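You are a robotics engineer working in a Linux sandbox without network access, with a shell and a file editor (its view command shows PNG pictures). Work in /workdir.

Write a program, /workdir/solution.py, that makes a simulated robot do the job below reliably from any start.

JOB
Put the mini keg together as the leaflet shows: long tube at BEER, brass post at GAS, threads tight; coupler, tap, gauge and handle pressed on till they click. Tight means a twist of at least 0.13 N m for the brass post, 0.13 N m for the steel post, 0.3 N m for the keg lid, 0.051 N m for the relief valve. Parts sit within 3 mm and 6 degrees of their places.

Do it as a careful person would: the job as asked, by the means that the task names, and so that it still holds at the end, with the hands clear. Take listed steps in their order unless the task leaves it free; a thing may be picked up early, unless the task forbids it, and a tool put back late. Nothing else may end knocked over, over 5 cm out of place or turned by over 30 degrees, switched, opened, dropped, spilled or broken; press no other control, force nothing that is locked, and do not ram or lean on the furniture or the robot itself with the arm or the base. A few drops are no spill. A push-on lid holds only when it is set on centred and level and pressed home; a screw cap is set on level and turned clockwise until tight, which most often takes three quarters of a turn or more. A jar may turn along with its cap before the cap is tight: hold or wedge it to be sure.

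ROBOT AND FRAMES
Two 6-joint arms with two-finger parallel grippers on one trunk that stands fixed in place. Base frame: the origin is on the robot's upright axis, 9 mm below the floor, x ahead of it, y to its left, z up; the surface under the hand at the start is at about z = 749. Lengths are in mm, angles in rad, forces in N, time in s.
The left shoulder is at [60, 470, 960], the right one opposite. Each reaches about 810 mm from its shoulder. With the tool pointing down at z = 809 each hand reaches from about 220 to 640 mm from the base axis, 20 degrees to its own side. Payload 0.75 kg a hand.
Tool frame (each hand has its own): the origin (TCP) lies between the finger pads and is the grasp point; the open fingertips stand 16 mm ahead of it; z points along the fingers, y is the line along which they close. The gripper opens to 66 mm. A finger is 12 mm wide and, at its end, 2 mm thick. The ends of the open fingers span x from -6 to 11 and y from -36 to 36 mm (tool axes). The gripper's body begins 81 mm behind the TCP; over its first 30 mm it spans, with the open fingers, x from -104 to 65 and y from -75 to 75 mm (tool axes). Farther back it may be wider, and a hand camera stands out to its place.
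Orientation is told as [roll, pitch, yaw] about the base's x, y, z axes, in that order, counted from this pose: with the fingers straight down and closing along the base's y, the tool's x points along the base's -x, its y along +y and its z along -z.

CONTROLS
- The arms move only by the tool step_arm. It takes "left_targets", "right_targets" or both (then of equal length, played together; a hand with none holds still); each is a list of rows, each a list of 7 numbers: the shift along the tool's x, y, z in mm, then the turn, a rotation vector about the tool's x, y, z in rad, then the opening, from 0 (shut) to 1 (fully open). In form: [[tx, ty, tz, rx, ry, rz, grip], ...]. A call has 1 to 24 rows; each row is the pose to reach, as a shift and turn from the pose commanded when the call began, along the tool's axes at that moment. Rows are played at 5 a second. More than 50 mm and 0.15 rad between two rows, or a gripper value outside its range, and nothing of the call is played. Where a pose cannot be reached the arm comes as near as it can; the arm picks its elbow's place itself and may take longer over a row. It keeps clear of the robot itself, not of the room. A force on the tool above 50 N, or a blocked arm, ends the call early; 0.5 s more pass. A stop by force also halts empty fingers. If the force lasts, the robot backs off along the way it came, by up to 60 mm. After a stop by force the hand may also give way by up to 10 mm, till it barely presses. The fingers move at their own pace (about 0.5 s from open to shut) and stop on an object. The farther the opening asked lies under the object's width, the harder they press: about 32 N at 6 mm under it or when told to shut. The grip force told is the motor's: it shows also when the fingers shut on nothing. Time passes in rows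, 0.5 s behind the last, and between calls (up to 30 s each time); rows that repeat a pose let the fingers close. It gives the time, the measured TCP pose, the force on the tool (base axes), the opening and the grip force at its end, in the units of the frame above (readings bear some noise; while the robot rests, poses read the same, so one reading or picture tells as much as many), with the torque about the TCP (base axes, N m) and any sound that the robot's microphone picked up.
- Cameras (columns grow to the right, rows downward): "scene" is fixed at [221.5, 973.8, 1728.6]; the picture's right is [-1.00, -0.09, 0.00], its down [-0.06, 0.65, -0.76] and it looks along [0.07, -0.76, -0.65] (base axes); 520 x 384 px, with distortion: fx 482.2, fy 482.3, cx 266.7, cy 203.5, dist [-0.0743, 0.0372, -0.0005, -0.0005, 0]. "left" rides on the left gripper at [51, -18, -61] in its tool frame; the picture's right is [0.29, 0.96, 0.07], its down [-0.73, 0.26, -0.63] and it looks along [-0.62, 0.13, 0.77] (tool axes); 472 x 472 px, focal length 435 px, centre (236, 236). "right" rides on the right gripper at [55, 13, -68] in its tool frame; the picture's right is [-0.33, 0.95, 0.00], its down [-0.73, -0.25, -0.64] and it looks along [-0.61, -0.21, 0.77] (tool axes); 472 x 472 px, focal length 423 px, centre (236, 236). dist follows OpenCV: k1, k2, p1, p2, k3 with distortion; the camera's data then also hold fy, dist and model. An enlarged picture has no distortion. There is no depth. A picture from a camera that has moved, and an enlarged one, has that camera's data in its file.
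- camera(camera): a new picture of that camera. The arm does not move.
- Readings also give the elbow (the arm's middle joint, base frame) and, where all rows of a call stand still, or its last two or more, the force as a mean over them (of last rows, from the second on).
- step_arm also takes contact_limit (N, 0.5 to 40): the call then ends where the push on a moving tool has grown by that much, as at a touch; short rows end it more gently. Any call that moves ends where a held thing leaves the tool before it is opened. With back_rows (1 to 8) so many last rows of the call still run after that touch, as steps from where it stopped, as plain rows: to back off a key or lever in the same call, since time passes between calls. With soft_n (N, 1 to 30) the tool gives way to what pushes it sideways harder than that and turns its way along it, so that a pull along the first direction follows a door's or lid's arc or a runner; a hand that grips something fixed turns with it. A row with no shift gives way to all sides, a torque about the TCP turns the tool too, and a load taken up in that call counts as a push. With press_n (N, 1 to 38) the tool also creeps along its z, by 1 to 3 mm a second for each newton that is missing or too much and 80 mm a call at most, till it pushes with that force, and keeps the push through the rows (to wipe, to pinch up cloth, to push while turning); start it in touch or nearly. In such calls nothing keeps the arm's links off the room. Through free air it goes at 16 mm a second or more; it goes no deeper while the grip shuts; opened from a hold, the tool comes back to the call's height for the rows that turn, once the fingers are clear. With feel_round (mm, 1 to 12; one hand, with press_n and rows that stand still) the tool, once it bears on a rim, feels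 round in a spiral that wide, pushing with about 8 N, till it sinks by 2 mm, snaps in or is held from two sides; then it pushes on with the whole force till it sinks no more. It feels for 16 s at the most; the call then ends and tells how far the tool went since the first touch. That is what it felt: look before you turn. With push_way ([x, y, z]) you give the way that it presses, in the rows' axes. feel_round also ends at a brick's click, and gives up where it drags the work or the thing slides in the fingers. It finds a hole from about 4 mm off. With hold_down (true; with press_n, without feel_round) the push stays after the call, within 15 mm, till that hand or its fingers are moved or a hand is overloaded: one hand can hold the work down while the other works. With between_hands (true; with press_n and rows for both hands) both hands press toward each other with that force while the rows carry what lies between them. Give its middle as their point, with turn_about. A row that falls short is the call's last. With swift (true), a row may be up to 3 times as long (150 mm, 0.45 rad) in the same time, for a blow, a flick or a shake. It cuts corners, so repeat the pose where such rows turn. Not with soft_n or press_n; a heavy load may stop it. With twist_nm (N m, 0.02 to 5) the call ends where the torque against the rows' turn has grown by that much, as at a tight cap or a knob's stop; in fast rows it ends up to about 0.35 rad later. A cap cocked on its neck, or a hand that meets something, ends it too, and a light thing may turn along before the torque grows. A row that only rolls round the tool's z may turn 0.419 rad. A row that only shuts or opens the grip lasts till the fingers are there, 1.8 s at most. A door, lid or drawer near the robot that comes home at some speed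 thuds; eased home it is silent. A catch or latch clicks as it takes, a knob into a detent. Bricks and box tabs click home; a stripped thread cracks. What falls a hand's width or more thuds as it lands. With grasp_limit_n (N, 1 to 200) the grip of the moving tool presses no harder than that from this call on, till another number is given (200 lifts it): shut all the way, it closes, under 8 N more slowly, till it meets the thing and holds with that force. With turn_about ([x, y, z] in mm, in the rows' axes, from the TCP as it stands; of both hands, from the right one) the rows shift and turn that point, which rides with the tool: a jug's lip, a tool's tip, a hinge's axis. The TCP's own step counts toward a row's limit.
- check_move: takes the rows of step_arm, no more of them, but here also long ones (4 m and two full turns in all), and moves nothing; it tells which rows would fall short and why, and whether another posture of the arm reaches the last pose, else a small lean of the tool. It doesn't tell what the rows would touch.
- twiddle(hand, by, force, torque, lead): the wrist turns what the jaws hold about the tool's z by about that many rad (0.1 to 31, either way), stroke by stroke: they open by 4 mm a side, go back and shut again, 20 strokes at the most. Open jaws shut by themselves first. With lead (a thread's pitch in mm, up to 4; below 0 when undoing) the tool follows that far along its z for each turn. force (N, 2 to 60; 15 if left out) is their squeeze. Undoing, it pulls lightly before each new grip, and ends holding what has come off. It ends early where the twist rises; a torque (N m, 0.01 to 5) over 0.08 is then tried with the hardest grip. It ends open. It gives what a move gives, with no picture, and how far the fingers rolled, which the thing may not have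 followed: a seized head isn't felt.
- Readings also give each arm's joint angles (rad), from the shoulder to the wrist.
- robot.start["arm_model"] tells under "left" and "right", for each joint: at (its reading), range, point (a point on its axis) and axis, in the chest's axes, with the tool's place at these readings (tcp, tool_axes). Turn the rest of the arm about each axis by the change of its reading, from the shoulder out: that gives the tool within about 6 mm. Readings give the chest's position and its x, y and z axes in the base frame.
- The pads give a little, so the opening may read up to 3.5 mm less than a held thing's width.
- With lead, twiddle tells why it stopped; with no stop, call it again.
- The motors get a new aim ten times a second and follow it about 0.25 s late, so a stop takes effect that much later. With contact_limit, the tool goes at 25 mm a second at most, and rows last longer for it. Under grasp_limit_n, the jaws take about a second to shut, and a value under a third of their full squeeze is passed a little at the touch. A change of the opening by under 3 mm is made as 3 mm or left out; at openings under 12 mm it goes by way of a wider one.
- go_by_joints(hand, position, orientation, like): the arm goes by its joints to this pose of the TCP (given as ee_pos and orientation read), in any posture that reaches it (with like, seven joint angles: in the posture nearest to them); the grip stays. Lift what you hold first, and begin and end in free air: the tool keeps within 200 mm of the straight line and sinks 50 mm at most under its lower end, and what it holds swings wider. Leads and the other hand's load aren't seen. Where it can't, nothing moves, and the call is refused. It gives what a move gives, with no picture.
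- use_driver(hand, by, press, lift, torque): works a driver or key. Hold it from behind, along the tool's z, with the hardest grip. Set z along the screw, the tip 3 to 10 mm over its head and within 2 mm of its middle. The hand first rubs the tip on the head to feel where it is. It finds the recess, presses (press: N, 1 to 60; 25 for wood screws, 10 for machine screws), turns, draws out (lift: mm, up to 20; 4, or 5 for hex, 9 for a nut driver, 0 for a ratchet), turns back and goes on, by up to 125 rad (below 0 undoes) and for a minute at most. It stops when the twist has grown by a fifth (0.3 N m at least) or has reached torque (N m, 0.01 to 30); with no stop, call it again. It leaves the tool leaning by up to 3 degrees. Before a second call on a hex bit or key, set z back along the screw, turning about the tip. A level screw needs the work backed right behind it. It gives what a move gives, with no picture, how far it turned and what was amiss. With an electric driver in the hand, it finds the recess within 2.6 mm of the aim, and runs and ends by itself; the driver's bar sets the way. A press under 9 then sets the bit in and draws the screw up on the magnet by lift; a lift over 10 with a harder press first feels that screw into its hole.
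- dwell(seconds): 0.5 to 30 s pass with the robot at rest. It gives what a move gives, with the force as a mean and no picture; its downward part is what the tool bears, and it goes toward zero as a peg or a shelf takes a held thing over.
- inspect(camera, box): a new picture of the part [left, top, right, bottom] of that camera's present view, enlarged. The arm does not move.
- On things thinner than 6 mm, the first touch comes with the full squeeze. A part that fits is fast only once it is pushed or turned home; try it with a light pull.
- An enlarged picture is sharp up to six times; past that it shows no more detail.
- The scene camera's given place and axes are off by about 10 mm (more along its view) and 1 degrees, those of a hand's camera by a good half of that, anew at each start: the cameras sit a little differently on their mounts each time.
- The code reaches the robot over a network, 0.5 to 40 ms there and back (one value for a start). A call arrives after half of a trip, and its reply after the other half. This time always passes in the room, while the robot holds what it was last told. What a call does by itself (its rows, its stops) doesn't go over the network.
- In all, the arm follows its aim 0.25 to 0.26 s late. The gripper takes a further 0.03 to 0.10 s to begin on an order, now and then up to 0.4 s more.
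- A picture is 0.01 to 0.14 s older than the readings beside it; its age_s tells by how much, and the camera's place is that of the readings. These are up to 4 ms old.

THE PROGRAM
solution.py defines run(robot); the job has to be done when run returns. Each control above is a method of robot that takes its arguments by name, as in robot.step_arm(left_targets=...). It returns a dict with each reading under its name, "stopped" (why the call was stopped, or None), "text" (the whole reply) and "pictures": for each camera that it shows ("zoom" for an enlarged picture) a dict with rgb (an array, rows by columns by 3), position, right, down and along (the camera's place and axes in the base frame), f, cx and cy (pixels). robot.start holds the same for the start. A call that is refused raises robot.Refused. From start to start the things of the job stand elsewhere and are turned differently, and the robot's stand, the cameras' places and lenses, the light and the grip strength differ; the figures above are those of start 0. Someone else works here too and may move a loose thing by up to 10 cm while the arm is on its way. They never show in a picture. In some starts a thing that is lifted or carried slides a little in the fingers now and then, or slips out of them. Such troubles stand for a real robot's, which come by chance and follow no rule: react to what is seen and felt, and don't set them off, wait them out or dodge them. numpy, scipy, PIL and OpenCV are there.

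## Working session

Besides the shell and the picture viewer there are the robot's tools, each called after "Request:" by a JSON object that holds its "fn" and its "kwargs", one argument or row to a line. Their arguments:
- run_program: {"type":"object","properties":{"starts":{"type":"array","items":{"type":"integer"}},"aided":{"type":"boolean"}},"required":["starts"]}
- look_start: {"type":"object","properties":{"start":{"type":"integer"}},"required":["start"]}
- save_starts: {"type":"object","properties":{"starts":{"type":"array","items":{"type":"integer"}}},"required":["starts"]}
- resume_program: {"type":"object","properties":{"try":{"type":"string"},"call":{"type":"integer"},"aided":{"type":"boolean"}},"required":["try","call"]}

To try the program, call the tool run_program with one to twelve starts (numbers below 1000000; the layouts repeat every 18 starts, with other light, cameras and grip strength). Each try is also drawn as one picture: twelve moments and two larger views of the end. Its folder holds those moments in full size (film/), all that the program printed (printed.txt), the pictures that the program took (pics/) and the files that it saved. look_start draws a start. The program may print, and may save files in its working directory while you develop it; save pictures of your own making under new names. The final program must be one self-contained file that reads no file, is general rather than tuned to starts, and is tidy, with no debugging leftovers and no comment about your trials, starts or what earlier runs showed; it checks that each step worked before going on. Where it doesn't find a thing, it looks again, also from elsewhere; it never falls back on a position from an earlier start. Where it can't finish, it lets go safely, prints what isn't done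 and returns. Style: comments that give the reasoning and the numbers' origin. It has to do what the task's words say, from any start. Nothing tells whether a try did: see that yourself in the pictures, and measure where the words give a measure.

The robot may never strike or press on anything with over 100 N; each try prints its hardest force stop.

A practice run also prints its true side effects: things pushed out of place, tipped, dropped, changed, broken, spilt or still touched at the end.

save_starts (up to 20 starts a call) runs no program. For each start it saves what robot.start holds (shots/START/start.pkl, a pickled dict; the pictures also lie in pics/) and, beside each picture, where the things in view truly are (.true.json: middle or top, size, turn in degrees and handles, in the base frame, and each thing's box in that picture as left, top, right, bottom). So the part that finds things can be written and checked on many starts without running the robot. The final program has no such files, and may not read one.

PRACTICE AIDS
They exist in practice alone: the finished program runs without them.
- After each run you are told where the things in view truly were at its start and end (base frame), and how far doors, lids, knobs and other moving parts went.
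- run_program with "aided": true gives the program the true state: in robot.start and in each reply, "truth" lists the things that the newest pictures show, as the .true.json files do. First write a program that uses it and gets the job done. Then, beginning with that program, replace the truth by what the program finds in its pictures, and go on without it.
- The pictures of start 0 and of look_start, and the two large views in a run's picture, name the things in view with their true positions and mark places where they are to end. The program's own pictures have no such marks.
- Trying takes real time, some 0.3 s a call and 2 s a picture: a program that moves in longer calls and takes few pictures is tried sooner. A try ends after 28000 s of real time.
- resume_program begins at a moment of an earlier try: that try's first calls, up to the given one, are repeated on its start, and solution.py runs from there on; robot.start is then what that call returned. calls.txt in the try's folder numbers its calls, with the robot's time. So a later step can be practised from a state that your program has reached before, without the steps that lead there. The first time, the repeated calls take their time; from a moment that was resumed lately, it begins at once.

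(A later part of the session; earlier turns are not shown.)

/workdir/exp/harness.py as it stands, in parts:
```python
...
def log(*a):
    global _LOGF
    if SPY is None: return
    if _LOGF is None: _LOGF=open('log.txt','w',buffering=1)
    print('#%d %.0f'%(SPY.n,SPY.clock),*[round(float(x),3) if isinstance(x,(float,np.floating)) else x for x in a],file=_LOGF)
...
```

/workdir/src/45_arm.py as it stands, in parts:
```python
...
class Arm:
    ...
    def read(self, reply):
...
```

Request:
{"fn": "resume_program", "kwargs": {
  "try": "062_start112",
  "call": 1431,
  "aided": true
}}

```text
start 112: the program ran to its end; ended at 2039 s after 3 calls; force stops 0; side effects: keg gauge is still touched; picture: runs/063_start112/film.png
truly, at the start (base frame, mm): mini keg middle [507.0, 42.0, 814.0], turned -4.0 degrees; short gas tube middle [546.0, 306.0, 754.0], turned -67.0 degrees; poppet middle [493.0, 278.0, 768.0], turned -135.0 degrees; long dip tube middle [463.0, 382.0, 809.0], turned -6.0 degrees; poppet middle [508.0, 226.0, 768.0], turned 69.0 degrees; lid seal middle [487.0, -159.0, 751.0], turned -88.0 degrees; brass post middle [400.0, 331.0, 742.0], turned 146.0 degrees; gas coupler middle [459.0, -402.0, 744.0], turned -2.0 degrees; steel post middle [326.0, 141.0, 742.0], turned -68.0 degrees; beer tap middle [581.0, -227.0, 741.0], turned 83.0 degrees; keg lid middle [289.0, 404.0, 744.0], turned 165.0 degrees; relief valve middle [437.0, 480.0, 741.0], turned 175.0 degrees; pressure gauge middle [565.0, -409.0, 740.0], turned -141.0 degrees; tap handle middle [413.0, -266.0, 741.0], turned -58.0 degrees; drying board middle [489.0, -228.0, 741.0], turned -88.0 degrees; tube rack middle [486.0, 302.0, 746.0], turned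 -74.0 degrees
truly, at the end (base frame, mm): mini keg middle [296.0, -56.0, 814.0], turned -4.0 degrees; lid seal middle [296.0, -57.0, 881.0], turned -119.0 degrees; gas coupler middle [231.0, -59.0, 923.0], turned -4.0 degrees; beer tap middle [360.0, -77.0, 923.0], turned -3.0 degrees; keg lid middle [296.0, -56.0, 896.0], turned 137.0 degrees; relief valve middle [296.0, -56.0, 914.0], turned 9.0 degrees; pressure gauge middle [231.0, -52.0, 969.0], turned 73.0 degrees; tap handle middle [413.0, -266.0, 741.0], turned -58.0 degrees; drying board middle [489.0, -228.0, 741.0], turned -88.0 degrees; tube rack middle [484.0, 303.0, 746.0], turned -75.0 degrees
 66.0, 'left_grasp_force': 0.1, 'left_joint angles': [0.147, -0.55, 0.0, 2.0, -0.003, 1.299, 0.002], 'left_elbow': [-45.0, 485.9, 1247.0], 'right_ee_pos': [229.5, -44.9, 987.5], 'right_orientation': [0.0, -0.004, 1.309], 'right_contact_force': [-0.5, -1.3, 0.3], 'right_mean force': [-0.36, -1.72, -0.02], 'right_torque': [0.09, 0.01, -0.01], 'right_grip_width': 17.2, 'right_grasp_force': 10.0, 'right_joint angles': [1.192, 0.351, 0.0, 1.333, 0.0, 1.454, -0.117], 'right_elbow': [119.0, -322.0, 1221.0], "right joints allow a turn about the tool's z of": [3.142, -2.793], 'chest position': [-0.1, 0.1, 960.0], 'chest axes': [[1.0, 0.0, 0.0], [0.0, 1.0, 0.0], [0.0, 0.0, 1.0]]}
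    {'name': 'mini keg', 'centre': [296.0, -56.0, 814.0], 'size': [189.0, 189.0, 165.0], 'yaw': -4.0, 'tilt': 0, 'foot_top_z': [731.0, 896.0]}
    {'name': 'gas coupler', 'centre': [231.0, -59.0, 923.0], 'size': [31.0, 45.0, 55.0], 'yaw': -4.0, 'tilt': 0, 'foot_top_z': [896.0, 951.0]}
    {'name': 'pressure gauge', 'centre': [231.0, -52.0, 969.0], 'size': [39.0, 18.0, 55.0], 'yaw': 73.0, 'tilt': 0, 'foot_top_z': [941.0, 996.0]}
{'stopped': None, 'taken': ''}
    {'name': 'mini keg', 'centre': [296.0, -56.0, 814.0], 'size': [189.0, 189.0, 165.0], 'yaw': -4.0, 'tilt': 0, 'foot_top_z': [731.0, 896.0]}
    {'name': 'gas coupler', 'centre': [231.0, -59.0, 923.0], 'size': [31.0, 45.0, 55.0], 'yaw': -4.0, 'tilt': 0, 'foot_top_z': [896.0, 951.0]}
    {'name': 'pressure gauge', 'centre': [231.0, -52.0, 969.0], 'size': [39.0, 18.0, 55.0], 'yaw': 73.0, 'tilt': 0, 'foot_top_z': [941.0, 996.0]}
{'stopped': None, 'taken': ''}
    {'name': 'mini keg', 'centre': [296.0, -56.0, 814.0], 'size': [189.0, 189.0, 165.0], 'yaw': -4.0, 'tilt': 0, 'foot_top_z': [731.0, 896.0]}
    {'name': 'gas coupler', 'centre': [231.0, -59.0, 923.0], 'size': [31.0, 45.0, 55.0], 'yaw': -4.0, 'tilt': 0, 'foot_top_z': [896.0, 951.0]}
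    {'name': 'pressure gauge', 'centre': [231.0, -52.0, 969.0], 'size': [39.0, 18.0, 55.0], 'yaw': 73.0, 'tilt': 0, 'foot_top_z': [941.0, 996.0]}
{'stopped': None, 'taken': ''}
    {'name': 'mini keg', 'centre': [296.0, -56.0, 814.0], 'size': [189.0, 189.0, 165.0], 'yaw': -4.0, 'tilt': 0, 'foot_top_z': [731.0, 896.0]}
    {'name': 'gas coupler', 'centre': [231.0, -59.0, 923.0], 'size': [31.0, 45.0, 55.0], 'yaw': -4.0, 'tilt': 0, 'foot_top_z': [896.0, 951.0]}
    {'name': 'pressure gauge', 'centre': [231.0, -52.0, 969.0], 'size': [39.0, 18.0, 55.0], 'yaw': 73.0, 'tilt': 0, 'foot_top_z': [941.0, 996.0]}
```

Request:
{"fn": "resume_program", "kwargs": {
  "try": "062_start112",
  "call": 1439,
  "aided": true
}}

```text
start 112: the program ran to its end; ended at 2047 s after 3 calls; force stops 0; side effects: keg gauge is still touched; picture: runs/064_start112/film.png
truly, at the start (base frame, mm): mini keg middle [507.0, 42.0, 814.0], turned -4.0 degrees; short gas tube middle [546.0, 306.0, 754.0], turned -67.0 degrees; poppet middle [493.0, 278.0, 768.0], turned -135.0 degrees; long dip tube middle [463.0, 382.0, 809.0], turned -6.0 degrees; poppet middle [508.0, 226.0, 768.0], turned 69.0 degrees; lid seal middle [487.0, -159.0, 751.0], turned -88.0 degrees; brass post middle [400.0, 331.0, 742.0], turned 146.0 degrees; gas coupler middle [459.0, -402.0, 744.0], turned -2.0 degrees; steel post middle [326.0, 141.0, 742.0], turned -68.0 degrees; beer tap middle [581.0, -227.0, 741.0], turned 83.0 degrees; keg lid middle [289.0, 404.0, 744.0], turned 165.0 degrees; relief valve middle [437.0, 480.0, 741.0], turned 175.0 degrees; pressure gauge middle [565.0, -409.0, 740.0], turned -141.0 degrees; tap handle middle [413.0, -266.0, 741.0], turned -58.0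 degrees; drying board middle [489.0, -228.0, 741.0], turned -88.0 degrees; tube rack middle [486.0, 302.0, 746.0], turned -74.0 degrees
truly, at the end (base frame, mm): mini keg middle [283.0, -96.0, 814.0], turned -42.0 degrees; lid seal middle [283.0, -96.0, 881.0], turned -157.0 degrees; gas coupler middle [230.0, -58.0, 923.0], turned -42.0 degrees; beer tap middle [320.0, -151.0, 923.0], turned -41.0 degrees; keg lid middle [283.0, -96.0, 896.0], turned 99.0 degrees; relief valve middle [283.0, -96.0, 914.0], turned -29.0 degrees; pressure gauge middle [234.0, -53.0, 968.0], turned 17.0 degrees; tap handle middle [413.0, -266.0, 741.0], turned -58.0 degrees; drying board middle [489.0, -228.0, 741.0], turned -88.0 degrees; tube rack middle [484.0, 303.0, 746.0], turned -75.0 degrees
 'left_contact_force': [2.3, -0.4, 1.2], 'left_torque': [-0.03, 0.02, -0.02], 'left_grip_width': 66.0, 'left_grasp_force': 0.0, 'left_joint angles': [0.147, -0.55, 0.0, 2.0, -0.003, 1.299, 0.002], 'left_elbow': [-44.9, 486.0, 1246.9], 'right_ee_pos': [233.8, -49.6, 986.4], 'right_orientation': [0.018, -0.005, 0.024], 'right_contact_force': [0.6, 1.5, 0.2], 'right_torque': [-0.17, 0.01, 0.1], 'right_grip_width': 21.8, 'right_grasp_force': 14.7, 'right_joint angles': [1.178, 0.332, 0.0, 1.367, 0.003, 1.426, 1.152], 'right_elbow': [118.7, -328.0, 1223.9], 'chest position': [-0.1, 0.1, 960.0], 'chest axes': [[1.0, 0.0, -0.0001], [0.0, 1.0, 0.0], [0.0001, 0.0, 1.0]]}
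    {'name': 'mini keg', 'centre': [283.0, -96.0, 814.0], 'size': [189.0, 189.0, 165.0], 'yaw': -42.0, 'tilt': 0, 'foot_top_z': [731.0, 896.0]}
    {'name': 'gas coupler', 'centre': [230.0, -58.0, 923.0], 'size': [31.0, 45.0, 55.0], 'yaw': -42.0, 'tilt': 0, 'foot_top_z': [896.0, 951.0]}
    {'name': 'pressure gauge', 'centre': [234.0, -53.0, 968.0], 'size': [39.0, 18.0, 55.0], 'yaw': 17.0, 'tilt': 0, 'foot_top_z': [940.0, 995.0]}
{'stopped': None, 'taken': ''}
    {'name': 'mini keg', 'centre': [283.0, -96.0, 814.0], 'size': [189.0, 189.0, 165.0], 'yaw': -42.0, 'tilt': 0, 'foot_top_z': [731.0, 896.0]}
    {'name': 'gas coupler', 'centre': [230.0, -58.0, 923.0], 'size': [31.0, 45.0, 55.0], 'yaw': -42.0, 'tilt': 0, 'foot_top_z': [896.0, 951.0]}
    {'name': 'pressure gauge', 'centre': [234.0, -53.0, 968.0], 'size': [39.0, 18.0, 55.0], 'yaw': 17.0, 'tilt': 0, 'foot_top_z': [940.0, 995.0]}
{'stopped': None, 'taken': ''}
    {'name': 'mini keg', 'centre': [283.0, -96.0, 814.0], 'size': [189.0, 189.0, 165.0], 'yaw': -42.0, 'tilt': 0, 'foot_top_z': [731.0, 896.0]}
    {'name': 'gas coupler', 'centre': [230.0, -58.0, 923.0], 'size': [31.0, 45.0, 55.0], 'yaw': -42.0, 'tilt': 0, 'foot_top_z': [896.0, 951.0]}
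    {'name': 'pressure gauge', 'centre': [234.0, -53.0, 968.0], 'size': [39.0, 18.0, 55.0], 'yaw': 17.0, 'tilt': 0, 'foot_top_z': [940.0, 995.0]}
{'stopped': None, 'taken': ''}
    {'name': 'mini keg', 'centre': [283.0, -96.0, 814.0], 'size': [189.0, 189.0, 165.0], 'yaw': -42.0, 'tilt': 0, 'foot_top_z': [731.0, 896.0]}
    {'name': 'gas coupler', 'centre': [230.0, -58.0, 923.0], 'size': [31.0, 45.0, 55.0], 'yaw': -42.0, 'tilt': 0, 'foot_top_z': [896.0, 951.0]}
    {'name': 'pressure gauge', 'centre': [234.0, -53.0, 968.0], 'size': [39.0, 18.0, 55.0], 'yaw': 17.0, 'tilt': 0, 'foot_top_z': [940.0, 995.0]}
```

```bash
cd /workdir && cp old/final_v2.py solution.py; for d in $(ls -d runs/06[34]*); do echo $d; cut -c1-900 $d/printed.txt; ls $d/pics; done
```

```text
runs/063_start112
{'stopped': None, 'clock': 2039.0, 'left_ee_pos': [325.5, 431.6, 1098.3], 'left_orientation': [0.003, -0.393, -0.145], 'left_contact_force': [2.3, -0.4, 1.2], 'left_mean force': [2.92, -0.29, 1.69], 'left_torque': [-0.01, 0.09, -0.01], 'left_grip_width': 66.0, 'left_grasp_force': 0.1, 'left_joint angles': [0.147, -0.55, 0.0, 2.0, -0.003, 1.299, 0.002], 'left_elbow': [-45.0, 485.9, 1247.0], 'right_ee_pos': [229.5, -44.9, 987.5], 'right_orientation': [0.0, -0.004, 1.309], 'right_contact_force': [-0.5, -1.3, 0.3], 'right_mean force': [-0.36, -1.72, -0.02], 'right_torque': [0.09, 0.01, -0.01], 'right_grip_width': 17.2, 'right_grasp_force': 10.0, 'right_joint angles': [1.192, 0.351, 0.0, 1.333, 0.0, 1.454, -0.117], 'right_elbow': [119.0, -322.0, 1221.0], "right joints allow a turn about the tool's z of": [3.142, -2.793], 'chest position': [-0.1, 0.1, 960.0], 'chest axes': [[1.0, 0.0, 0.0], [0
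    {'name': 'mini keg', 'centre': [296.0, -56.0, 814.0], 'size': [189.0, 189.0, 165.0], 'yaw': -4.0, 'tilt': 0, 'foot_top_z': [731.0, 896.0]}
    {'name': 'gas coupler', 'centre': [231.0, -59.0, 923.0], 'size': [31.0, 45.0, 55.0], 'yaw': -4.0, 'tilt': 0, 'foot_top_z': [896.0, 951.0]}
    {'name': 'pressure gauge', 'centre': [231.0, -52.0, 969.0], 'size': [39.0, 18.0, 55.0], 'yaw': 73.0, 'tilt': 0, 'foot_top_z': [941.0, 996.0]}
{'stopped': None, 'taken': ''}
    {'name': 'mini keg', 'centre': [296.0, -56.0, 814.0], 'size': [189.0, 189.0, 165.0], 'yaw': -4.0, 'tilt': 0, 'foot_top_z': [731.0, 896.0]}
    {'name': 'gas coupler', 'centre': [231.0, -59.0, 923.0], 'size': [31.0, 45.0, 55.0], 'yaw': -4.0, 'tilt': 0, 'foot_top_z': [896.0, 951.0]}
    {'name': 'pressure gauge', 'centre': [231.0, -52.0, 969.0], 'size': [39.0, 18.0, 55.0], 'yaw': 73.0, 'tilt': 0, 'foot_top_z': [941.0, 996.0]}
{'stopped': None, 'taken': ''}
    {'name': 'mini keg', 'centre': [296.0, -56.0, 814.0], 'size': [189.0, 189.0, 165.0], 'yaw': -4.0, 'tilt': 0, 'foot_top_z': [731.0, 896.0]}
    {'name': 'gas coupler', 'centre': [231.0, -59.0, 923.0], 'size': [31.0, 45.0, 55.0], 'yaw': -4.0, 'tilt': 0, 'foot_top_z': [896.0, 951.0]}
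    {'name': 'pressure gauge', 'centre': [231.0, -52.0, 969.0], 'size': [39.0, 18.0, 55.0], 'yaw': 73.0, 'tilt': 0, 'foot_top_z': [941.0, 996.0]}
{'stopped': None, 'taken': ''}
    {'name': 'mini keg', 'centre': [296.0, -56.0, 814.0], 'size': [189.0, 189.0, 165.0], 'yaw': -4.0, 'tilt': 0, 'foot_top_z': [731.0, 896.0]}
    {'name': 'gas coupler', 'centre': [231.0, -59.0, 923.0], 'size': [31.0, 45.0, 55.0], 'yaw': -4.0, 'tilt': 0, 'foot_top_z': [896.0, 951.0]}
    {'name': 'pressure gauge', 'centre': [231.0, -52.0, 969.0], 'size': [39.0, 18.0, 55.0], 'yaw': 73.0, 'tilt': 0, 'foot_top_z': [941.0, 996.0]}
1499_left.json
1499_left.png
1500_right.json
1500_right.png
1501_scene.json
1501_scene.png
runs/064_start112
{'stopped': None, 'clock': 2047.4, 'left_ee_pos': [325.5, 431.6, 1098.3], 'left_orientation': [0.003, -0.393, -0.145], 'left_contact_force': [2.3, -0.4, 1.2], 'left_torque': [-0.03, 0.02, -0.02], 'left_grip_width': 66.0, 'left_grasp_force': 0.0, 'left_joint angles': [0.147, -0.55, 0.0, 2.0, -0.003, 1.299, 0.002], 'left_elbow': [-44.9, 486.0, 1246.9], 'right_ee_pos': [233.8, -49.6, 986.4], 'right_orientation': [0.018, -0.005, 0.024], 'right_contact_force': [0.6, 1.5, 0.2], 'right_torque': [-0.17, 0.01, 0.1], 'right_grip_width': 21.8, 'right_grasp_force': 14.7, 'right_joint angles': [1.178, 0.332, 0.0, 1.367, 0.003, 1.426, 1.152], 'right_elbow': [118.7, -328.0, 1223.9], 'chest position': [-0.1, 0.1, 960.0], 'chest axes': [[1.0, 0.0, -0.0001], [0.0, 1.0, 0.0], [0.0001, 0.0, 1.0]]}
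    {'name': 'mini keg', 'centre': [283.0, -96.0, 814.0], 'size': [189.0, 189.0, 165.0], 'yaw': -42.0, 'tilt': 0, 'foot_top_z': [731.0, 896.0]}
    {'name': 'gas coupler', 'centre': [230.0, -58.0, 923.0], 'size': [31.0, 45.0, 55.0], 'yaw': -42.0, 'tilt': 0, 'foot_top_z': [896.0, 951.0]}
    {'name': 'pressure gauge', 'centre': [234.0, -53.0, 968.0], 'size': [39.0, 18.0, 55.0], 'yaw': 17.0, 'tilt': 0, 'foot_top_z': [940.0, 995.0]}
{'stopped': None, 'taken': ''}
    {'name': 'mini keg', 'centre': [283.0, -96.0, 814.0], 'size': [189.0, 189.0, 165.0], 'yaw': -42.0, 'tilt': 0, 'foot_top_z': [731.0, 896.0]}
    {'name': 'gas coupler', 'centre': [230.0, -58.0, 923.0], 'size': [31.0, 45.0, 55.0], 'yaw': -42.0, 'tilt': 0, 'foot_top_z': [896.0, 951.0]}
    {'name': 'pressure gauge', 'centre': [234.0, -53.0, 968.0], 'size': [39.0, 18.0, 55.0], 'yaw': 17.0, 'tilt': 0, 'foot_top_z': [940.0, 995.0]}
{'stopped': None, 'taken': ''}
    {'name': 'mini keg', 'centre': [283.0, -96.0, 814.0], 'size': [189.0, 189.0, 165.0], 'yaw': -42.0, 'tilt': 0, 'foot_top_z': [731.0, 896.0]}
    {'name': 'gas coupler', 'centre': [230.0, -58.0, 923.0], 'size': [31.0, 45.0, 55.0], 'yaw': -42.0, 'tilt': 0, 'foot_top_z': [896.0, 951.0]}
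    {'name': 'pressure gauge', 'centre': [234.0, -53.0, 968.0], 'size': [39.0, 18.0, 55.0], 'yaw': 17.0, 'tilt': 0, 'foot_top_z': [940.0, 995.0]}
{'stopped': None, 'taken': ''}
    {'name': 'mini keg', 'centre': [283.0, -96.0, 814.0], 'size': [189.0, 189.0, 165.0], 'yaw': -42.0, 'tilt': 0, 'foot_top_z': [731.0, 896.0]}
    {'name': 'gas coupler', 'centre': [230.0, -58.0, 923.0], 'size': [31.0, 45.0, 55.0], 'yaw': -42.0, 'tilt': 0, 'foot_top_z': [896.0, 951.0]}
    {'name': 'pressure gauge', 'centre': [234.0, -53.0, 968.0], 'size': [39.0, 18.0, 55.0], 'yaw': 17.0, 'tilt': 0, 'foot_top_z': [940.0, 995.0]}
1509_left.json
1509_left.png
1510_right.json
1510_right.png
1511_scene.json
1511_scene.png
```

```bash
cd /workdir; cat tools/L; cat tools/ck.py | head -60; ls runs/061_start95; for r in runs/061_start*; do echo $r; grep -E "^(drag (gauge|tap|coupler)|push (gauge|tap|coupler|handle))|   bear" $r/*.txt 2>/dev/null | head -3; done | head -30
```

```text
#!/bin/bash
# L RUN START FROM TO
awk -v a=$3 -v b=$4 '{n=substr($1,2)+0} n>=a&&n<=b' /workdir/runs/$1_start$2/log.txt | sed -E 's/  */ /g; s/\[ /[/g; s/ \]/]/g; s/^(#[0-9]+) [0-9]+/\1/; s/([0-9]+\.[0-9]{2})[0-9]+/\1/g' | cut -c1-150
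exec(open('/workdir/tools/pics.py').read()); exec(open('/workdir/exp/harness.py').read())
def ck(path): return loads(open('/workdir/runs/'+path,'rb').read())[1]
calls.pkl
calls.txt
ck_cal.pkl
ck_found.pkl
ck_keg.pkl
ck_p0.pkl
ck_p1.pkl
ck_p10.pkl
ck_p11.pkl
ck_p12.pkl
ck_p2.pkl
ck_p3.pkl
ck_p4.pkl
ck_p5.pkl
ck_p6.pkl
ck_p7.pkl
ck_p8.pkl
ck_p9.pkl
film.png
log.txt
printed.txt
solution.py
runs/061_start100
runs/061_start100/log.txt:#1372 1981    bear 0 [ 0.134  0.102 -0.276] [ 0.9 -0.8  2.5] False
runs/061_start100/log.txt:#1373 1982    bear 4 [ 0.395  0.439 -0.569] [-1.9  1.7  5.9] False
runs/061_start100/log.txt:#1374 1983    bear 8 [ 0.63   0.346 -0.698] [ 0.7 -1.3 13.7] False
runs/061_start101
runs/061_start101/log.txt:#1367 1891    bear 0 [-1.074 -0.208 -0.453] [-0.2  0.8  2.7] False
runs/061_start101/log.txt:#1368 1892    bear 4 [-0.974 -0.308 -0.553] [ 1.1 -0.1  7.8] False
runs/061_start101/log.txt:#1369 1892    bear 8 [-0.934 -0.457 -0.723] [ 3.  -3.3 17.5] False
runs/061_start103
runs/061_start103/log.txt:#1389 1909    bear 0 [ 0.509  0.156 -0.099] [ 1.9 -3.1  8.7] False
runs/061_start103/log.txt:#1390 1910    bear 4 [ 0.55  -0.088 -0.176] [ 2.7 -4.9 14.8] False
runs/061_start103/log.txt:#1391 1910    bear 8 [ 0.556 -0.005 -0.165] [ 0.3 -2.4 16.1] False
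runs/061_start78
runs/061_start78/log.txt:#1243 1669    bear 0 [-0.907  1.086 -0.749] [0.7 2.3 8.8] False
runs/061_start78/log.txt:#1244 1669    bear 4 [-0.907  1.287 -0.85 ] [ 0.4  1.8 13.8] False
runs/061_start78/log.txt:#1245 1670    bear 8 [-0.882  1.143 -0.961] [ 1.8  3.9 18. ] False
runs/061_start84
runs/061_start84/log.txt:#1267 1878    bear 0 [-0.453  0.06  -0.347] [0.6 0.2 6.2] False
runs/061_start84/log.txt:#1268 1879    bear 4 [-0.421  0.173 -0.345] [ 0.4 -0.7  8.3] False
runs/061_start84/log.txt:#1269 1880    bear 8 [-0.451  0.149 -0.448] [ 1.  -0.3 11.3] False
runs/061_start86
runs/061_start86/log.txt:#1373 1923    bear 0 [ 0.836 -0.282 -0.569] [1.5 1.9 4.8] False
runs/061_start86/log.txt:#1374 1924    bear 4 [ 1.091 -0.041 -0.784] [ 1.6  2.6 15.1] False
runs/061_start86/log.txt:#1375 1924    bear 8 [ 1.176 -0.208 -0.896] [ 0.  -0.6 14.2] False
runs/061_start87
runs/061_start87/log.txt:#1241 1767    bear 0 [-0.041  0.48  -0.506] [-0.1  0.5  2.9] False
runs/061_start87/log.txt:#1242 1768    bear 4 [ 0.263  0.353 -0.701] [-0.3  0.7 12.7] False
runs/061_start87/log.txt:#1243 1768    bear 8 [ 0.355  0.042 -0.601] [-0.5 -0.7 18.5] False
runs/061_start95
runs/061_start95/log.txt:#1248 1713    bear 0 [-0.512 -0.14   0.13 ] [ 1.1 -1.1  2.6] False
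```

```bash
cd /workdir && cat > /tmp/s.py <<'E'
import glob,re,pickle,os
for d in sorted(glob.glob('runs/06[1]_*')+glob.glob('runs/05[12]_*')+glob.glob('runs/04[47]_*')):
    if not os.path.exists(d+'/log.txt'): continue
    out=[];cur=None
    L=open(d+'/log.txt').read().split('\n')
    for i,l in enumerate(L):
        m=re.match(r'#(\d+) \d+ drag (gauge|tap|coupler) \w+ \[(.*?)\]',l)
        if m: out.append('%s@%s:turn%.2f'%(m[2][0],m[1],float(m[3].split()[-1])))
        m=re.match(r'#(\d+) \d+ push (gauge|tap|coupler|handle)',l)
        if m: cur=m[2]
        m=re.match(r'#(\d+) \d+ +bear (\d+) \[.*?\] \[(.*?)\] True',l)
        if m: out.append('%s@%s=%s/%s'%(cur[0].upper(),m[1],m[2],m[3].split()[-1]))
    print(d[5:],' '.join(re.sub(r'@\d+','',o) for o in out))
E
python3 /tmp/s.py; cat exp/harness.py | head -80; cat exp/job.py
```

```text
044_start37 c:turn-0.91 C=28/29.8 c:turn-0.08 c:turn-0.07 t:turn-0.05 T=8/16.2 g:turn0.06 G=20/26. H=20/22.4
044_start38 C=24/21.6 T=24/30.4 g:turn-1.59 G=4/15.8 H=8/17.1
044_start39 
044_start40 C=24/24.2 t:turn1.06 T=16/20.3 g:turn-1.33 G=4/10.8 H=8/10.4
044_start41 
044_start42 c:turn2.89 C=24/30.8 t:turn1.05 T=24/22.4 g:turn-1.28 G=24/30.9 H=16/22.9
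044_start43 
044_start44 
044_start45 c:turn1.30 C=4/11.7 T=16/20.4 g:turn0.76 G=8/10.4 H=8/16.4
044_start46 c:turn-0.12 C=24/23. T=24/30.3 g:turn1.05 G=20/24. H=16/17.8
044_start47 
044_start48 C=24/30.3 t:turn1.57 T=8/17.4 g:turn-1.59 G=20/25.4 H=0/6.9
047_start49 C=20/26.8 T=12/13.1 g:turn1.05 G=12/18. H=24/29.3
047_start50 c:turn-1.56 C=20/23.8 t:turn-1.04 t:turn-1.04 T=20/24. G=16/22. H=8/8.3
047_start51 c:turn1.32 C=16/24.5 t:turn1.30 T=24/19. g:turn-2.36 G=16/20.5 H=12/12.
047_start52 c:turn-1.04 C=24/28.8 t:turn-1.57 T=20/27.2 G=8/9.7
047_start53 c:turn-0.13 C=4/14.7
047_start54 c:turn-1.30 C=20/23.4 T=24/21.4 G=4/14.9 H=12/17.1
047_start55 c:turn-0.12 C=28/32.3 c:turn0.11 T=4/11.2 G=24/31.8 H=8/10.9
047_start56 
047_start57 c:turn1.64 C=20/19.8 t:turn-1.57 T=24/20.7 g:turn-1.31 H=16/18.2
047_start58 C=24/28.3 t:turn1.08 T=28/27.1 g:turn-2.11 G=0/4.6 H=12/14.9
047_start59 C=20/26.2 g:turn1.84 G=24/27.9 H=16/16.
047_start60 c:turn1.75 C=12/17.4 c:turn0.06 c:turn-0.06 t:turn1.31 T=28/27.2 g:turn-1.06 G=20/20.9 H=4/15.7
051_start62 c:turn2.12 C=24/26.2 t:turn1.31 T=24/23. g:turn-1.04 G=16/21.3 H=4/12.5
051_start63 c:turn-0.77 C=28/34.6 t:turn0.78 T=28/26.5 g:turn-1.83 G=24/28. H=16/23.
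051_start64 c:turn1.56 C=24/20.4 T=24/21.1 g:turn2.61 G=24/20.3 H=20/27.3
051_start65 c:turn2.08
051_start66 c:turn-0.10 C=28/26.6 t:turn1.31 T=8/17.2 g:turn-1.82 G=24/28.5 H=12/13.5
051_start67 c:turn1.83 c:turn0.09 C=24/24.8 T=4/12.3 g:turn1.04 G=4/6.1 H=20/22.2
051_start68 c:turn-1.05 C=16/22.1 t:turn-0.53 T=4/8.3 G=20/18.1 H=24/29.7
051_start69 
051_start70 c:turn-1.31 C=16/21.4 t:turn-1.55 T=20/26. G=24/25.9 H=24/28.1
051_start71 c:turn2.09 C=20/24.9 T=16/20.9 g:turn1.06 G=32/27.6 g:turn0.05 H=24/23.1
051_start72 c:turn-1.04 C=24/29.8 T=24/26.9 G=24/31.6 H=12/19.8
051_start73 c:turn-1.32 C=28/25.6 T=28/22.9 G=4/9.3 g:turn0.06
052_start65 c:turn1.82 C=28/31.3 T=24/28.6 g:turn1.87 G=24/26.4 g:turn0.05 H=16/19.2
052_start66 c:turn0.28 C=24/25.3 t:turn1.58 T=16/17. g:turn-1.57 G=20/24.8 H=8/8.3
052_start69 c:turn-0.80 C=24/25.5 t:turn1.04 T=16/26. g:turn2.33 G=20/26. H=8/16.6
052_start74 c:turn1.56 c:turn0.08 C=24/29.6 T=16/18. g:turn-1.32 G=4/6.6 H=4/14.5
052_start75 c:turn-1.57 C=24/30.6 t:turn-1.56 T=24/30.3 H=4/5.9
052_start76 c:turn-2.60 C=24/29. t:turn1.05 T=28/28.2 g:turn-2.38 G=24/22. H=8/10.9
052_start77 c:turn-1.07 C=24/31.3 t:turn1.04 T=24/29.5 g:turn-2.87 g:turn0.06 G=8/11.2 g:turn-0.06 g:turn-0.06 H=16/23.1
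052_start78 c:turn-2.12 C=24/22. t:turn1.31 T=20/21.9 g:turn-1.31 G=20/23.2 H=8/17.2
052_start79 c:turn1.87 c:turn1.86 c:turn1.87 C=28/29.5 T=24/23.6 g:turn-0.15 G=16/20. H=28/27.1
052_start80 
052_start81 c:turn-2.58 C=24/26.6 t:turn0.06 t:turn-0.07 T=20/25.6 t:turn-0.05 t:turn-0.06 g:turn0.52 G=4/13.5 H=4/5.6
052_start82 c:turn1.84 C=28/29.1 T=24/20.8 g:turn2.86 G=0/12.6
061_start100 c:turn1.83 C=28/25.7 T=24/27.6 g:turn2.90 G=4/14.6 H=16/23.
061_start101 c:turn1.56 C=24/26.9 T=8/14.8 g:turn1.04 G=20/19.7 H=24/29.1
061_start103 c:turn1.86 C=24/24.4 T=28/28.3 g:turn1.07 G=4/13.1 H=8/17.
061_start78 c:turn-2.09 C=20/18.7 t:turn1.31 T=20/22.4 g:turn-1.33 G=16/17.1 H=0/4.9
061_start84 c:turn-1.56 C=28/34. t:turn1.56 T=24/30.7 g:turn-1.60 G=20/18.9 H=16/22.4
061_start86 c:turn-1.30 C=24/23.8 t:turn-0.77 T=24/25.5 G=20/27.5 H=4/9.7
061_start87 c:turn-0.78 C=28/35.2 t:turn1.32 T=24/31.4 g:turn2.34 G=24/31. H=20/18.6
061_start95 c:turn2.09 C=20/18.8 t:turn1.05 T=24/30.5 g:turn-2.62 G=16/17.3 H=12/15.3
061_start96 c:turn-2.37 C=20/27. t:turn1.07 T=16/17.5 g:turn-1.32 G=12/13.8 H=4/16.1
061_start97 c:turn-1.21 C=8/9.5 t:turn-1.31 T=28/29.5 G=4/5.7 H=4/5.2
061_start98 c:turn-1.82 C=28/27.5 t:turn1.31 T=20/20.6 g:turn-0.82 G=24/28.3 H=16/21.9
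061_start99 c:turn-2.67 C=24/20.6 T=24/29.3 g:turn1.06 G=8/13.6 H=8/18.8
# ===== DEV HARNESS =====
import pickle, io, time, base64, sys, zlib
np.set_printoptions(precision=3,suppress=True,linewidth=220)
_LOGF=None; SPY=None
def log(*a):
    global _LOGF
    if SPY is None: return
    if _LOGF is None: _LOGF=open('log.txt','w',buffering=1)
    print('#%d %.0f'%(SPY.n,SPY.clock),*[round(float(x),3) if isinstance(x,(float,np.floating)) else x for x in a],file=_LOGF)
class Spy:
    def __init__(s,robot,n=0):
        s.r=robot; s.start=robot.start; s.Refused=robot.Refused; s.n=n; s.calls=[]; s.truth={}; s.clock=robot.start.get('clock',0); s.note(robot.start); s.looks={}
    def note(s,r):
        k={}
        for t in r.get('truth') or []: k.setdefault(t['name'],[]).append(t)
        s.truth.update(k)
    def __getattr__(s,name):
        f=getattr(s.r,name)
        def call(**k):
            try: r=f(**k)
            except s.Refused: log('REFUSED',name,np.round(k.get('like',0),2)); raise
            s.n+=1; s.note(r); s.clock=r.get('clock',s.clock)
            s.calls.append((s.n,name,k,{a:(b if a!='pictures' else {c:{x:y for x,y in p.items() if x!='rgb'} for c,p in b.items()}) for a,b in r.items()}))
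            known=('stopped','text','clock','truth','pictures','taken')
            ex={a:b for a,b in r.items() if a not in known and not a.startswith(('left_','right_','chest')) and 'joints allow' not in a}
            if r['stopped'] or (ex and name not in('inspect','check_move','camera')): log('  >>',name,r['stopped'],ex)
            return r
        return call
class _P(pickle.Pickler):
    def persistent_id(s,o):
        if isinstance(o,Spy): return 'SPY'
        if isinstance(o,type) and globals().get(o.__name__) is o and o.__module__==Spy.__module__: return o.__name__
        if isinstance(o,np.ndarray) and o.size>100000 and o.dtype==np.uint8: return 'BIG'
class _U(pickle.Unpickler):
    def persistent_load(s,i): return np.zeros((472,472,3),np.uint8) if i=='BIG' else globals()[i]
def dumps(o):
    b=io.BytesIO(); _P(b,4).dump(o); return zlib.compress(b.getvalue())
def loads(b): return _U(io.BytesIO(zlib.decompress(b))).load()
def checkpoint(name,state):
    SPY.dwell(seconds=0.5)
    open('ck_%s.pkl'%name.replace(' ','_'),'wb').write(dumps((SPY.n,state,SPY.truth))); log('CHECKPOINT',name,SPY.n)
_look=Arm.look
def _spy_look(s,*a,**k):
    p=_look(s,*a,**k); p.number=SPY.n
    SPY.looks[SPY.n]=dict(side=s.side,camera=p.camera,f=p.f,centre=p.centre,tool=s.tool,joints=s.joints,width=s.width,scale=s.room.scale,table=s.room.table,things=[(t.name,t.T,t.in_hand is not None) for t in s.room.things])
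    return p
Arm.look=_spy_look
RESUME=None; BANK=None
def run(robot):
    global SPY
    SPY=Spy(robot); state=None; t0=time.process_time(); w0=time.time()
    if RESUME:
        SPY.n,state,tr=loads(base64.b64decode(RESUME)); SPY.truth={**tr,**SPY.truth}
    elif BANK:
        key='%.0f_%.0f'%tuple(robot.start['left_ee_pos'][:2])
        _,state,tr=loads(open('/workdir/bank/%s_%s.pkl'%(key,BANK),'rb').read()); SPY.truth={**tr,**SPY.truth}
        for arm in state.arms:
            arm.read(robot.start); arm.way=np.zeros(6); arm.command=arm.joints-arm.lag(arm.joints,arm.way); arm.opening=arm.width
        state.parts[:2]=sorted(state.parts[:2],key=lambda p:p.name)
        for i,old in enumerate(state.parts):
            new=Part(SEATS[i],state.scale); new.T=old.T; old.__dict__=new.__dict__
    try: main(SPY,state)
    finally:
        pickle.dump((SPY.calls,SPY.looks),open('calls.pkl','wb')); print('calls',SPY.n,'clock',SPY.clock,'cpu %.0f'%(time.process_time()-t0),'wall %.0f'%(time.time()-w0))
TN={'short tube':'short gas tube','long tube':'long dip tube','poppet':'poppet','brass post':'brass post','steel post':'steel post','seal':'lid seal','lid':'keg lid','valve':'relief valve','coupler':'gas coupler','tap':'beer tap','gauge':'pressure gauge','handle':'tap handle','keg':'mini keg'}
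STOP=None
def tr(robot,*names):
    if not robot.truth: return
    robot.camera(camera='scene')
    for n in names: log('TRUTH',n,[(t['centre'],t['yaw'],t['tilt'],t['foot_top_z']) for t in robot.truth.get(TN[n],[])])
def main(robot,room):
    if room is None:
        room=Room(); [Arm(robot,s,room) for s in('left','right')]; room.stage=0
    try:
        if room.stage<1: persist(room,calibrate); room.stage=1; checkpoint('cal',room)
        if room.stage<2:
            persist(room,find_parts); room.stage=2; checkpoint('found',room)
            miss=[p.name for p in room.parts if p not in room.things]
            if miss: print('missing',miss)
        if STOP=='found': return
        if room.stage<3: persist(room,place_keg); room.stage=3; tr(robot,'keg'); checkpoint('keg',room)
        if STOP=='keg': return
        for i,part in enumerate(room.parts):
            if part.done: continue
            log('=====',part.name); persist(room,fit_up_to,part); tr(robot,part.name,'keg'); checkpoint('p%d'%i,room)
            if STOP==i: return
        print('DONE')
    except Trouble as t: print('GAVE UP',t,room.at_work and room.at_work.name)
    withdraw(room)
```

```bash
cd /workdir; grep -h ">>" runs/047_start57/log.txt runs/052_start75/log.txt runs/052_start77/log.txt | grep -i heard | cut -c1-200; grep -E "drag gauge|haul|snap|on seat gauge" runs/047_start57/log.txt | tail -18 | cut -c1-170; grep -E "drag gauge|haul|snap|on seat gauge" runs/052_start77/log.txt | tail -14 | cut -c1-170; cat > solution.py <<'E'
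def run(robot):
    def show(tag, r):
        t = {t["name"]: t for t in robot.camera(camera="scene")["truth"]}
        print(tag, r["right_ee_pos"], r["right_orientation"], r["right_contact_force"], r["right_torque"], r["right_grip_width"], r.get("heard"), r["stopped"],
              [(t[n]["centre"], t[n]["yaw"], t[n]["tilt"]) for n in ("mini keg", "gas coupler", "pressure gauge") if n in t])
    show("shut", robot.step_arm(right_targets=[[0, 0, 0, 0, 0, 0, 0]] * 2, grasp_limit_n=200))
    for i in range(12):
        show("up", robot.step_arm(right_targets=[[0, 0, -1.5, 0, 0, 0, 0]] * 2))
E
```

```text
#1241 1744   >> go_by_joints None {'heard': 'snap'}
#1343 1872   >> go_by_joints None {'heard': 'snap'}
#1446 1996   >> go_by_joints None {'heard': 'snap'}
#1517 2074   >> go_by_joints None {'heard': 'snap'}
#1411 2026   >> go_by_joints None {'heard': 'snap'}
#1534 2189   >> go_by_joints None {'heard': 'snap'}
#1607 2294   >> go_by_joints None {'heard': 'snap'}
#1676 2390   >> go_by_joints None {'heard': 'snap'}
#1287 1773   >> go_by_joints None {'heard': 'snap'}
#1385 1905   >> go_by_joints None {'heard': 'snap'}
#1556 2095   >> go_by_joints None {'heard': 'snap'}
#1665 2221   >> go_by_joints None {'heard': 'snap'}
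#1316 1836    haul [-0.053  0.01  -0.035 -0.002  0.     0.004] [-6.6  7.2 -1.4] [-0.06 -0.11  0.06]
#1317 1837    haul [ 0.135 -0.182 -0.142 -0.     0.     0.003] [-7.6  7.6 -1.9] [-0.07 -0.06  0.04]
#1318 1838    haul [ 0.002 -0.31  -0.015 -0.002 -0.002  0.007] [-7.6  8.3 -2.4] [-0.09 -0.06  0.02]
#1319 1839    haul [ 0.388 -0.271 -0.282 -0.001  0.002  0.003] [-8.4  8.  -0.8] [-0.08 -0.01  0.03]
#1343 1872   >> go_by_joints None {'heard': 'snap'}
#1415 1949   on seat gauge 0.534 327.071 0.916 [ 0.276 59.757  0.004  1.31 ]
#1415 1949 drag gauge left [ 0.002  0.278  0.     0.003  0.003 -1.31 ] 7 7 tilt 0.175
#1426 1972    haul [-0.361  0.006 -0.341  0.002  0.001  0.006] [-3.2  6.2 -2.6] [-0.12 -0.07  0.02]
#1427 1973    haul [-0.014  0.052 -0.447  0.001 -0.     0.007] [-4.5  6.3 -2.2] [-0.04 -0.06  0.06]
#1428 1974    haul [-0.22   0.429 -0.243  0.002  0.003  0.006] [-3.4  5.6 -3.6] [-0.1  -0.06  0.03]
#1429 1975    haul [-0.141  0.189 -0.298 -0.001  0.     0.003] [-4.3  4.7 -2. ] [-0.04 -0.03  0.03]
#1430 1976    haul [ 0.051  0.234 -0.271  0.003  0.     0.006] [-3.9  7.2 -1.8] [-0.08 -0.1   0.08]
#1431 1976    haul [ 0.344  0.369 -0.414  0.001  0.002  0.008] [-5.4  6.9 -1.8] [-0.05 -0.09  0.07]
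#1432 1977    haul [ 0.377  0.241 -0.57   0.001  0.004  0.007] [-3.8  7.5 -1.7] [-0.09 -0.05  0.  ]
#1442 1988   on seat gauge 0.554 313.338 0.858 [ 0.281 60.288  0.013 -0.001]
#1446 1996   >> go_by_joints None {'heard': 'snap'}
#1456 2005   on seat gauge 0.564 286.805 0.852 [ 0.221 59.028  0.008  0.004]
#1517 2074   >> go_by_joints None {'heard': 'snap'}
#1517 2046    haul [-0.118 -0.114  0.14  -0.002  0.     0.001] [ 3.3 -3.1  1.7]
#1527 2056   on seat gauge 0.445 339.097 0.888 [ 0.216 60.674  0.034 -0.061]
#1527 2056 drag gauge left [ 0.108 -0.083  0.    -0.026 -0.022  0.061] 1 1 tilt 0.0
#1537 2074    haul [ 0.245 -0.433  0.469  0.002 -0.002 -0.002] [ 3.2 -5.   2.5]
#1547 2084   on seat gauge 0.635 297.132 0.862 [ 0.262 60.455  0.016  0.056]
#1556 2095   >> go_by_joints None {'heard': 'snap'}
#1564 2103   on seat gauge 0.624 281.287 0.88 [ 0.875 59.462  0.021  0.059]
#1564 2103 drag gauge left [-0.572 -0.941  0.    -0.013  0.016 -0.059] 1 1 tilt 0.0
#1573 2115    haul [-0.082  1.102 -0.113  0.     0.002  0.022] [-1.   0.5  0.2]
#1583 2125   on seat gauge 0.633 281.793 0.86 [ 0.759 59.435  0.018  0.059]
#1583 2125 drag gauge left [-0.529 -0.798  0.    -0.012  0.013 -0.059] 1 1 tilt 0.0
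#1592 2136    haul [ 0.35   0.116  0.033  0.004 -0.004  0.024] [ 1.3 -2.1  1.5]
#1602 2146   on seat gauge 0.639 296.628 0.856 [ 0.376 59.533  0.015  0.056]
#1665 2221   >> go_by_joints None {'heard': 'snap'}
```

Request:
{"fn": "resume_program", "kwargs": {
  "try": "062_start112",
  "call": 1439,
  "aided": true
}}

```text
start 112: the program ran to its end; ended at 2060 s after 26 calls; force stops 0; side effects: keg gauge is still touched; picture: runs/065_start112/film.png
truly, at the start (base frame, mm): mini keg middle [507.0, 42.0, 814.0], turned -4.0 degrees; short gas tube middle [546.0, 306.0, 754.0], turned -67.0 degrees; poppet middle [493.0, 278.0, 768.0], turned -135.0 degrees; long dip tube middle [463.0, 382.0, 809.0], turned -6.0 degrees; poppet middle [508.0, 226.0, 768.0], turned 69.0 degrees; lid seal middle [487.0, -159.0, 751.0], turned -88.0 degrees; brass post middle [400.0, 331.0, 742.0], turned 146.0 degrees; gas coupler middle [459.0, -402.0, 744.0], turned -2.0 degrees; steel post middle [326.0, 141.0, 742.0], turned -68.0 degrees; beer tap middle [581.0, -227.0, 741.0], turned 83.0 degrees; keg lid middle [289.0, 404.0, 744.0], turned 165.0 degrees; relief valve middle [437.0, 480.0, 741.0], turned 175.0 degrees; pressure gauge middle [565.0, -409.0, 740.0], turned -141.0 degrees; tap handle middle [413.0, -266.0, 741.0], turned -58.0 degrees; drying board middle [489.0, -228.0, 741.0], turned -88.0 degrees; tube rack middle [486.0, 302.0, 746.0], turned -74.0 degrees
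truly, at the end (base frame, mm): mini keg middle [270.0, -94.0, 814.0], turned -44.0 degrees; lid seal middle [270.0, -94.0, 881.0], turned -159.0 degrees; gas coupler middle [218.0, -54.0, 923.0], turned -44.0 degrees; beer tap middle [305.0, -151.0, 923.0], turned -43.0 degrees; keg lid middle [270.0, -94.0, 896.0], turned 97.0 degrees; relief valve middle [270.0, -94.0, 914.0], turned -31.0 degrees; pressure gauge middle [232.0, -54.0, 979.0], turned -1.0 degrees; tap handle middle [413.0, -266.0, 741.0], turned -58.0 degrees; drying board middle [489.0, -228.0, 741.0], turned -88.0 degrees; tube rack middle [484.0, 303.0, 746.0], turned -75.0 degrees
68.0], 17.0, 0)]
up [233.8, -49.6, 986.4] [0.018, -0.005, 0.03] [-0.2, -1.8, -0.2] [0.08, 0.01, 0.19] 21.6 None None [([283.0, -96.0, 814.0], -42.0, 0), ([230.0, -58.0, 923.0], -42.0, 0), ([234.0, -53.0, 968.0], 17.0, 0)]
up [233.8, -49.7, 986.5] [0.015, -0.005, 0.031] [-0.7, -2.2, -4.9] [0.26, -0.13, 0.18] 21.4 None None [([283.0, -96.0, 814.0], -42.0, 0), ([230.0, -58.0, 923.0], -42.0, 0), ([234.0, -53.0, 968.0], 17.0, 0)]
up [233.0, -50.1, 986.5] [0.014, -0.005, 0.038] [-0.6, -3.3, -6.1] [0.4, -0.19, 0.29] 21.4 None None [([282.0, -96.0, 814.0], -41.0, 0), ([229.0, -58.0, 923.0], -42.0, 0), ([233.0, -53.0, 968.0], 18.0, 0)]
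up [233.3, -51.1, 987.3] [0.007, -0.005, 0.042] [-0.6, -6.1, -10.8] [0.51, -0.2, 0.35] 21.4 None None [([282.0, -96.0, 814.0], -41.0, 0), ([229.0, -59.0, 924.0], -42.0, 0), ([234.0, -54.0, 968.0], 18.0, 0)]
up [233.3, -51.3, 987.4] [0.007, -0.005, 0.042] [-0.6, -5.0, -10.3] [0.56, -0.27, 0.39] 21.4 None None [([282.0, -97.0, 814.0], -41.0, 0), ([229.0, -60.0, 924.0], -42.0, 0), ([234.0, -55.0, 969.0], 18.0, 0)]
up [234.1, -51.8, 989.3] [0.004, -0.005, 0.04] [-1.3, -8.3, -10.9] [0.48, -0.23, 0.26] 21.3 None None [([281.0, -97.0, 815.0], -42.0, 1), ([229.0, -60.0, 926.0], -42.0, 1), ([234.0, -55.0, 970.0], 17.0, 1)]
up [234.1, -52.0, 989.4] [0.002, -0.005, 0.04] [-0.4, -5.8, -11.4] [0.57, -0.27, 0.29] 21.3 None None [([281.0, -97.0, 815.0], -42.0, 1), ([229.0, -60.0, 926.0], -42.0, 1), ([234.0, -55.0, 970.0], 17.0, 1)]
up [234.1, -52.3, 991.2] [0.0, -0.003, 0.038] [-1.7, -7.8, -15.3] [0.43, -0.18, 0.2] 21.2 None None [([279.0, -97.0, 817.0], -42.0, 2), ([229.0, -60.0, 928.0], -43.0, 2), ([234.0, -56.0, 972.0], 16.0, 2)]
up [234.1, -52.4, 992.5] [-0.002, -0.003, 0.037] [-1.2, -6.8, -15.7] [0.42, -0.22, 0.18] 21.1 None None [([277.0, -96.0, 817.0], -43.0, 2), ([228.0, -60.0, 929.0], -43.0, 2), ([234.0, -56.0, 973.0], 16.0, 2)]
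up [234.1, -52.5, 992.5] [-0.002, -0.003, 0.037] [-1.0, -5.6, -16.4] [0.54, -0.3, 0.24] 21.1 None None [([277.0, -96.0, 817.0], -43.0, 2), ([228.0, -60.0, 929.0], -43.0, 2), ([234.0, -56.0, 973.0], 16.0, 2)]
up [234.0, -52.7, 993.0] [-0.004, -0.003, 0.037] [-1.0, -5.1, -16.4] [0.5, -0.26, 0.24] 21.1 None None [([276.0, -97.0, 818.0], -43.0, 2), ([228.0, -60.0, 930.0], -43.0, 2), ([234.0, -56.0, 974.0], 16.0, 2)]
up [232.8, -50.6, 998.0] [0.004, 0.002, 0.026] [-1.5, -3.4, -3.9] [0.1, -0.06, -0.02] 16.6 pop None [([270.0, -94.0, 814.0], -44.0, 0), ([218.0, -54.0, 923.0], -44.0, 0), ([232.0, -54.0, 979.0], -1.0, 10)]
```

```bash
cd /workdir && cp old/final_v2.py solution.py; cat > /tmp/s.py <<'E'
import glob,re,os,collections,numpy as np
S=collections.defaultdict(list)
for d in sorted(glob.glob('runs/06[1]_*')+glob.glob('runs/05[12]_*')+glob.glob('runs/04[47]_*')):
    if not os.path.exists(d+'/log.txt'): continue
    L=open(d+'/log.txt').read().split('\n'); part=None; phase=None; last=None; fast=False; lowf=[]
    for i,l in enumerate(L):
        m=re.search(r'===== (.*)',l)
        if m: part=m[1]; phase='set'; last=None; fast=False; lowf=[]
        if part not in('gauge','tap','coupler','handle'): continue
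        if re.search(r' drag (gauge|tap|coupler)',l): phase='turn'
        if re.search(r' push ',l): phase='push'
        m=re.search(r'  sits \[(.*?)\]',l)
        if m: last=float(m[1].split()[1])
        m=re.search(r'   lower \[(.*?)\] (\S+) \[(.*?)\]',l)
        if m: lowf.append((float(m[1].split()[2]),float(m[2]),float(m[3].split()[2])))
        m=re.search(r'   haul \[(.*?)\] \[(.*?)\]',l)
        if m and phase=='turn': S[part,'haul dz'].append(float(m[1].split()[2])); S[part,'haul fz'].append(float(m[2].split()[2])); S[part,'haul lagz'].append(abs(float(m[1].split()[5])))
        m=re.search(r'on seat %s \S+ \S+ \S+ \[(.*?)\]'%part,l)
        if m:
            v=list(map(float,m[1].split()))
            S[part,'home' if fast else 'loose'].append(v[1])
            if fast: S[part,'spin'].append(abs(v[3]))
            if last: S[part,'release'].append(last); S[part,'drop'].append(last-v[1]); S[part,'lowf'].append(lowf[-1][2]); S[part,'beyond'].append(lowf[-1][0]-lowf[-1][1]); last=None
        if 'snap' in l:
            fast=True
            if phase!='push': print(d,part,phase,l)
for k in sorted(S): print(k,len(S[k]),np.percentile(S[k],[0,10,50,90,100]).round(3))
E
python3 /tmp/s.py
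```

```text
runs/051_start73 handle set #1472 2135   >> go_by_joints None {'heard': 'snap'}
('coupler', 'beyond') 54 [-1.102 -0.28   0.358  4.356  4.746]
('coupler', 'drop') 54 [-1.045 -0.24  -0.057  0.091 14.788]
('coupler', 'haul dz') 361 [-0.729 -0.264 -0.003  0.397  2.783]
('coupler', 'haul fz') 361 [-3.  -0.9  0.3  5.4  7.6]
('coupler', 'haul lagz') 361 [0.    0.001 0.004 0.007 0.018]
('coupler', 'home') 56 [16.085 16.102 16.185 16.258 16.38 ]
('coupler', 'loose') 121 [17.063 17.229 17.366 21.494 39.096]
('coupler', 'lowf') 54 [ 0.8   1.03  2.85  8.49 12.5 ]
('coupler', 'release') 54 [16.568 17.103 17.278 17.541 37.508]
('coupler', 'spin') 56 [0.    0.002 0.014 0.044 0.107]
('gauge', 'beyond') 50 [-0.346 -0.094  0.461  3.992  7.53 ]
('gauge', 'drop') 50 [-0.843 -0.34   0.081  0.433  1.144]
('gauge', 'haul dz') 327 [-1.29  -0.313 -0.004  0.345  3.335]
('gauge', 'haul fz') 327 [-8.5  -1.58  0.6   4.04 11.4 ]
('gauge', 'haul lagz') 327 [0.    0.001 0.004 0.007 0.024]
('gauge', 'home') 55 [58.623 58.706 59.005 59.346 59.688]
('gauge', 'loose') 90 [59.673 59.916 60.232 60.523 60.789]
('gauge', 'lowf') 50 [0.7  1.2  2.65 5.47 8.8 ]
('gauge', 'release') 50 [59.651 59.941 60.236 60.484 61.069]
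('gauge', 'spin') 55 [0.    0.002 0.012 0.042 0.059]
('handle', 'beyond') 50 [-0.481  0.105  3.069  4.695  5.198]
('handle', 'drop') 50 [-0.817 -0.278  0.045  0.597  0.855]
('handle', 'home') 50 [58.705 58.954 59.085 59.258 59.638]
('handle', 'loose') 56 [58.602 60.061 60.273 60.612 75.619]
('handle', 'lowf') 50 [ 1.4   2.3   4.9   7.37 10.2 ]
('handle', 'release') 50 [59.441 60.01  60.293 60.881 61.014]
('handle', 'spin') 50 [1.039 1.307 2.094 2.881 3.139]
('tap', 'beyond') 50 [-0.563 -0.25   0.274  4.033  5.082]
('tap', 'drop') 50 [-0.631 -0.227 -0.037  0.123  0.221]
('tap', 'haul dz') 189 [-5.420e-01 -2.060e-01 -2.000e-03  2.330e-01  3.495e+00]
('tap', 'haul fz') 189 [-3.4  -1.6   0.    1.96 12.9 ]
('tap', 'haul lagz') 189 [0.    0.002 0.004 0.008 0.019]
('tap', 'home') 52 [16.002 16.078 16.146 16.218 16.404]
('tap', 'loose') 92 [17.037 17.155 17.284 18.423 36.486]
('tap', 'lowf') 50 [0.5  1.09 3.05 6.84 9.8 ]
('tap', 'release') 50 [16.899 17.117 17.227 17.378 17.68 ]
('tap', 'spin') 52 [0.    0.001 0.007 0.022 0.056]
```

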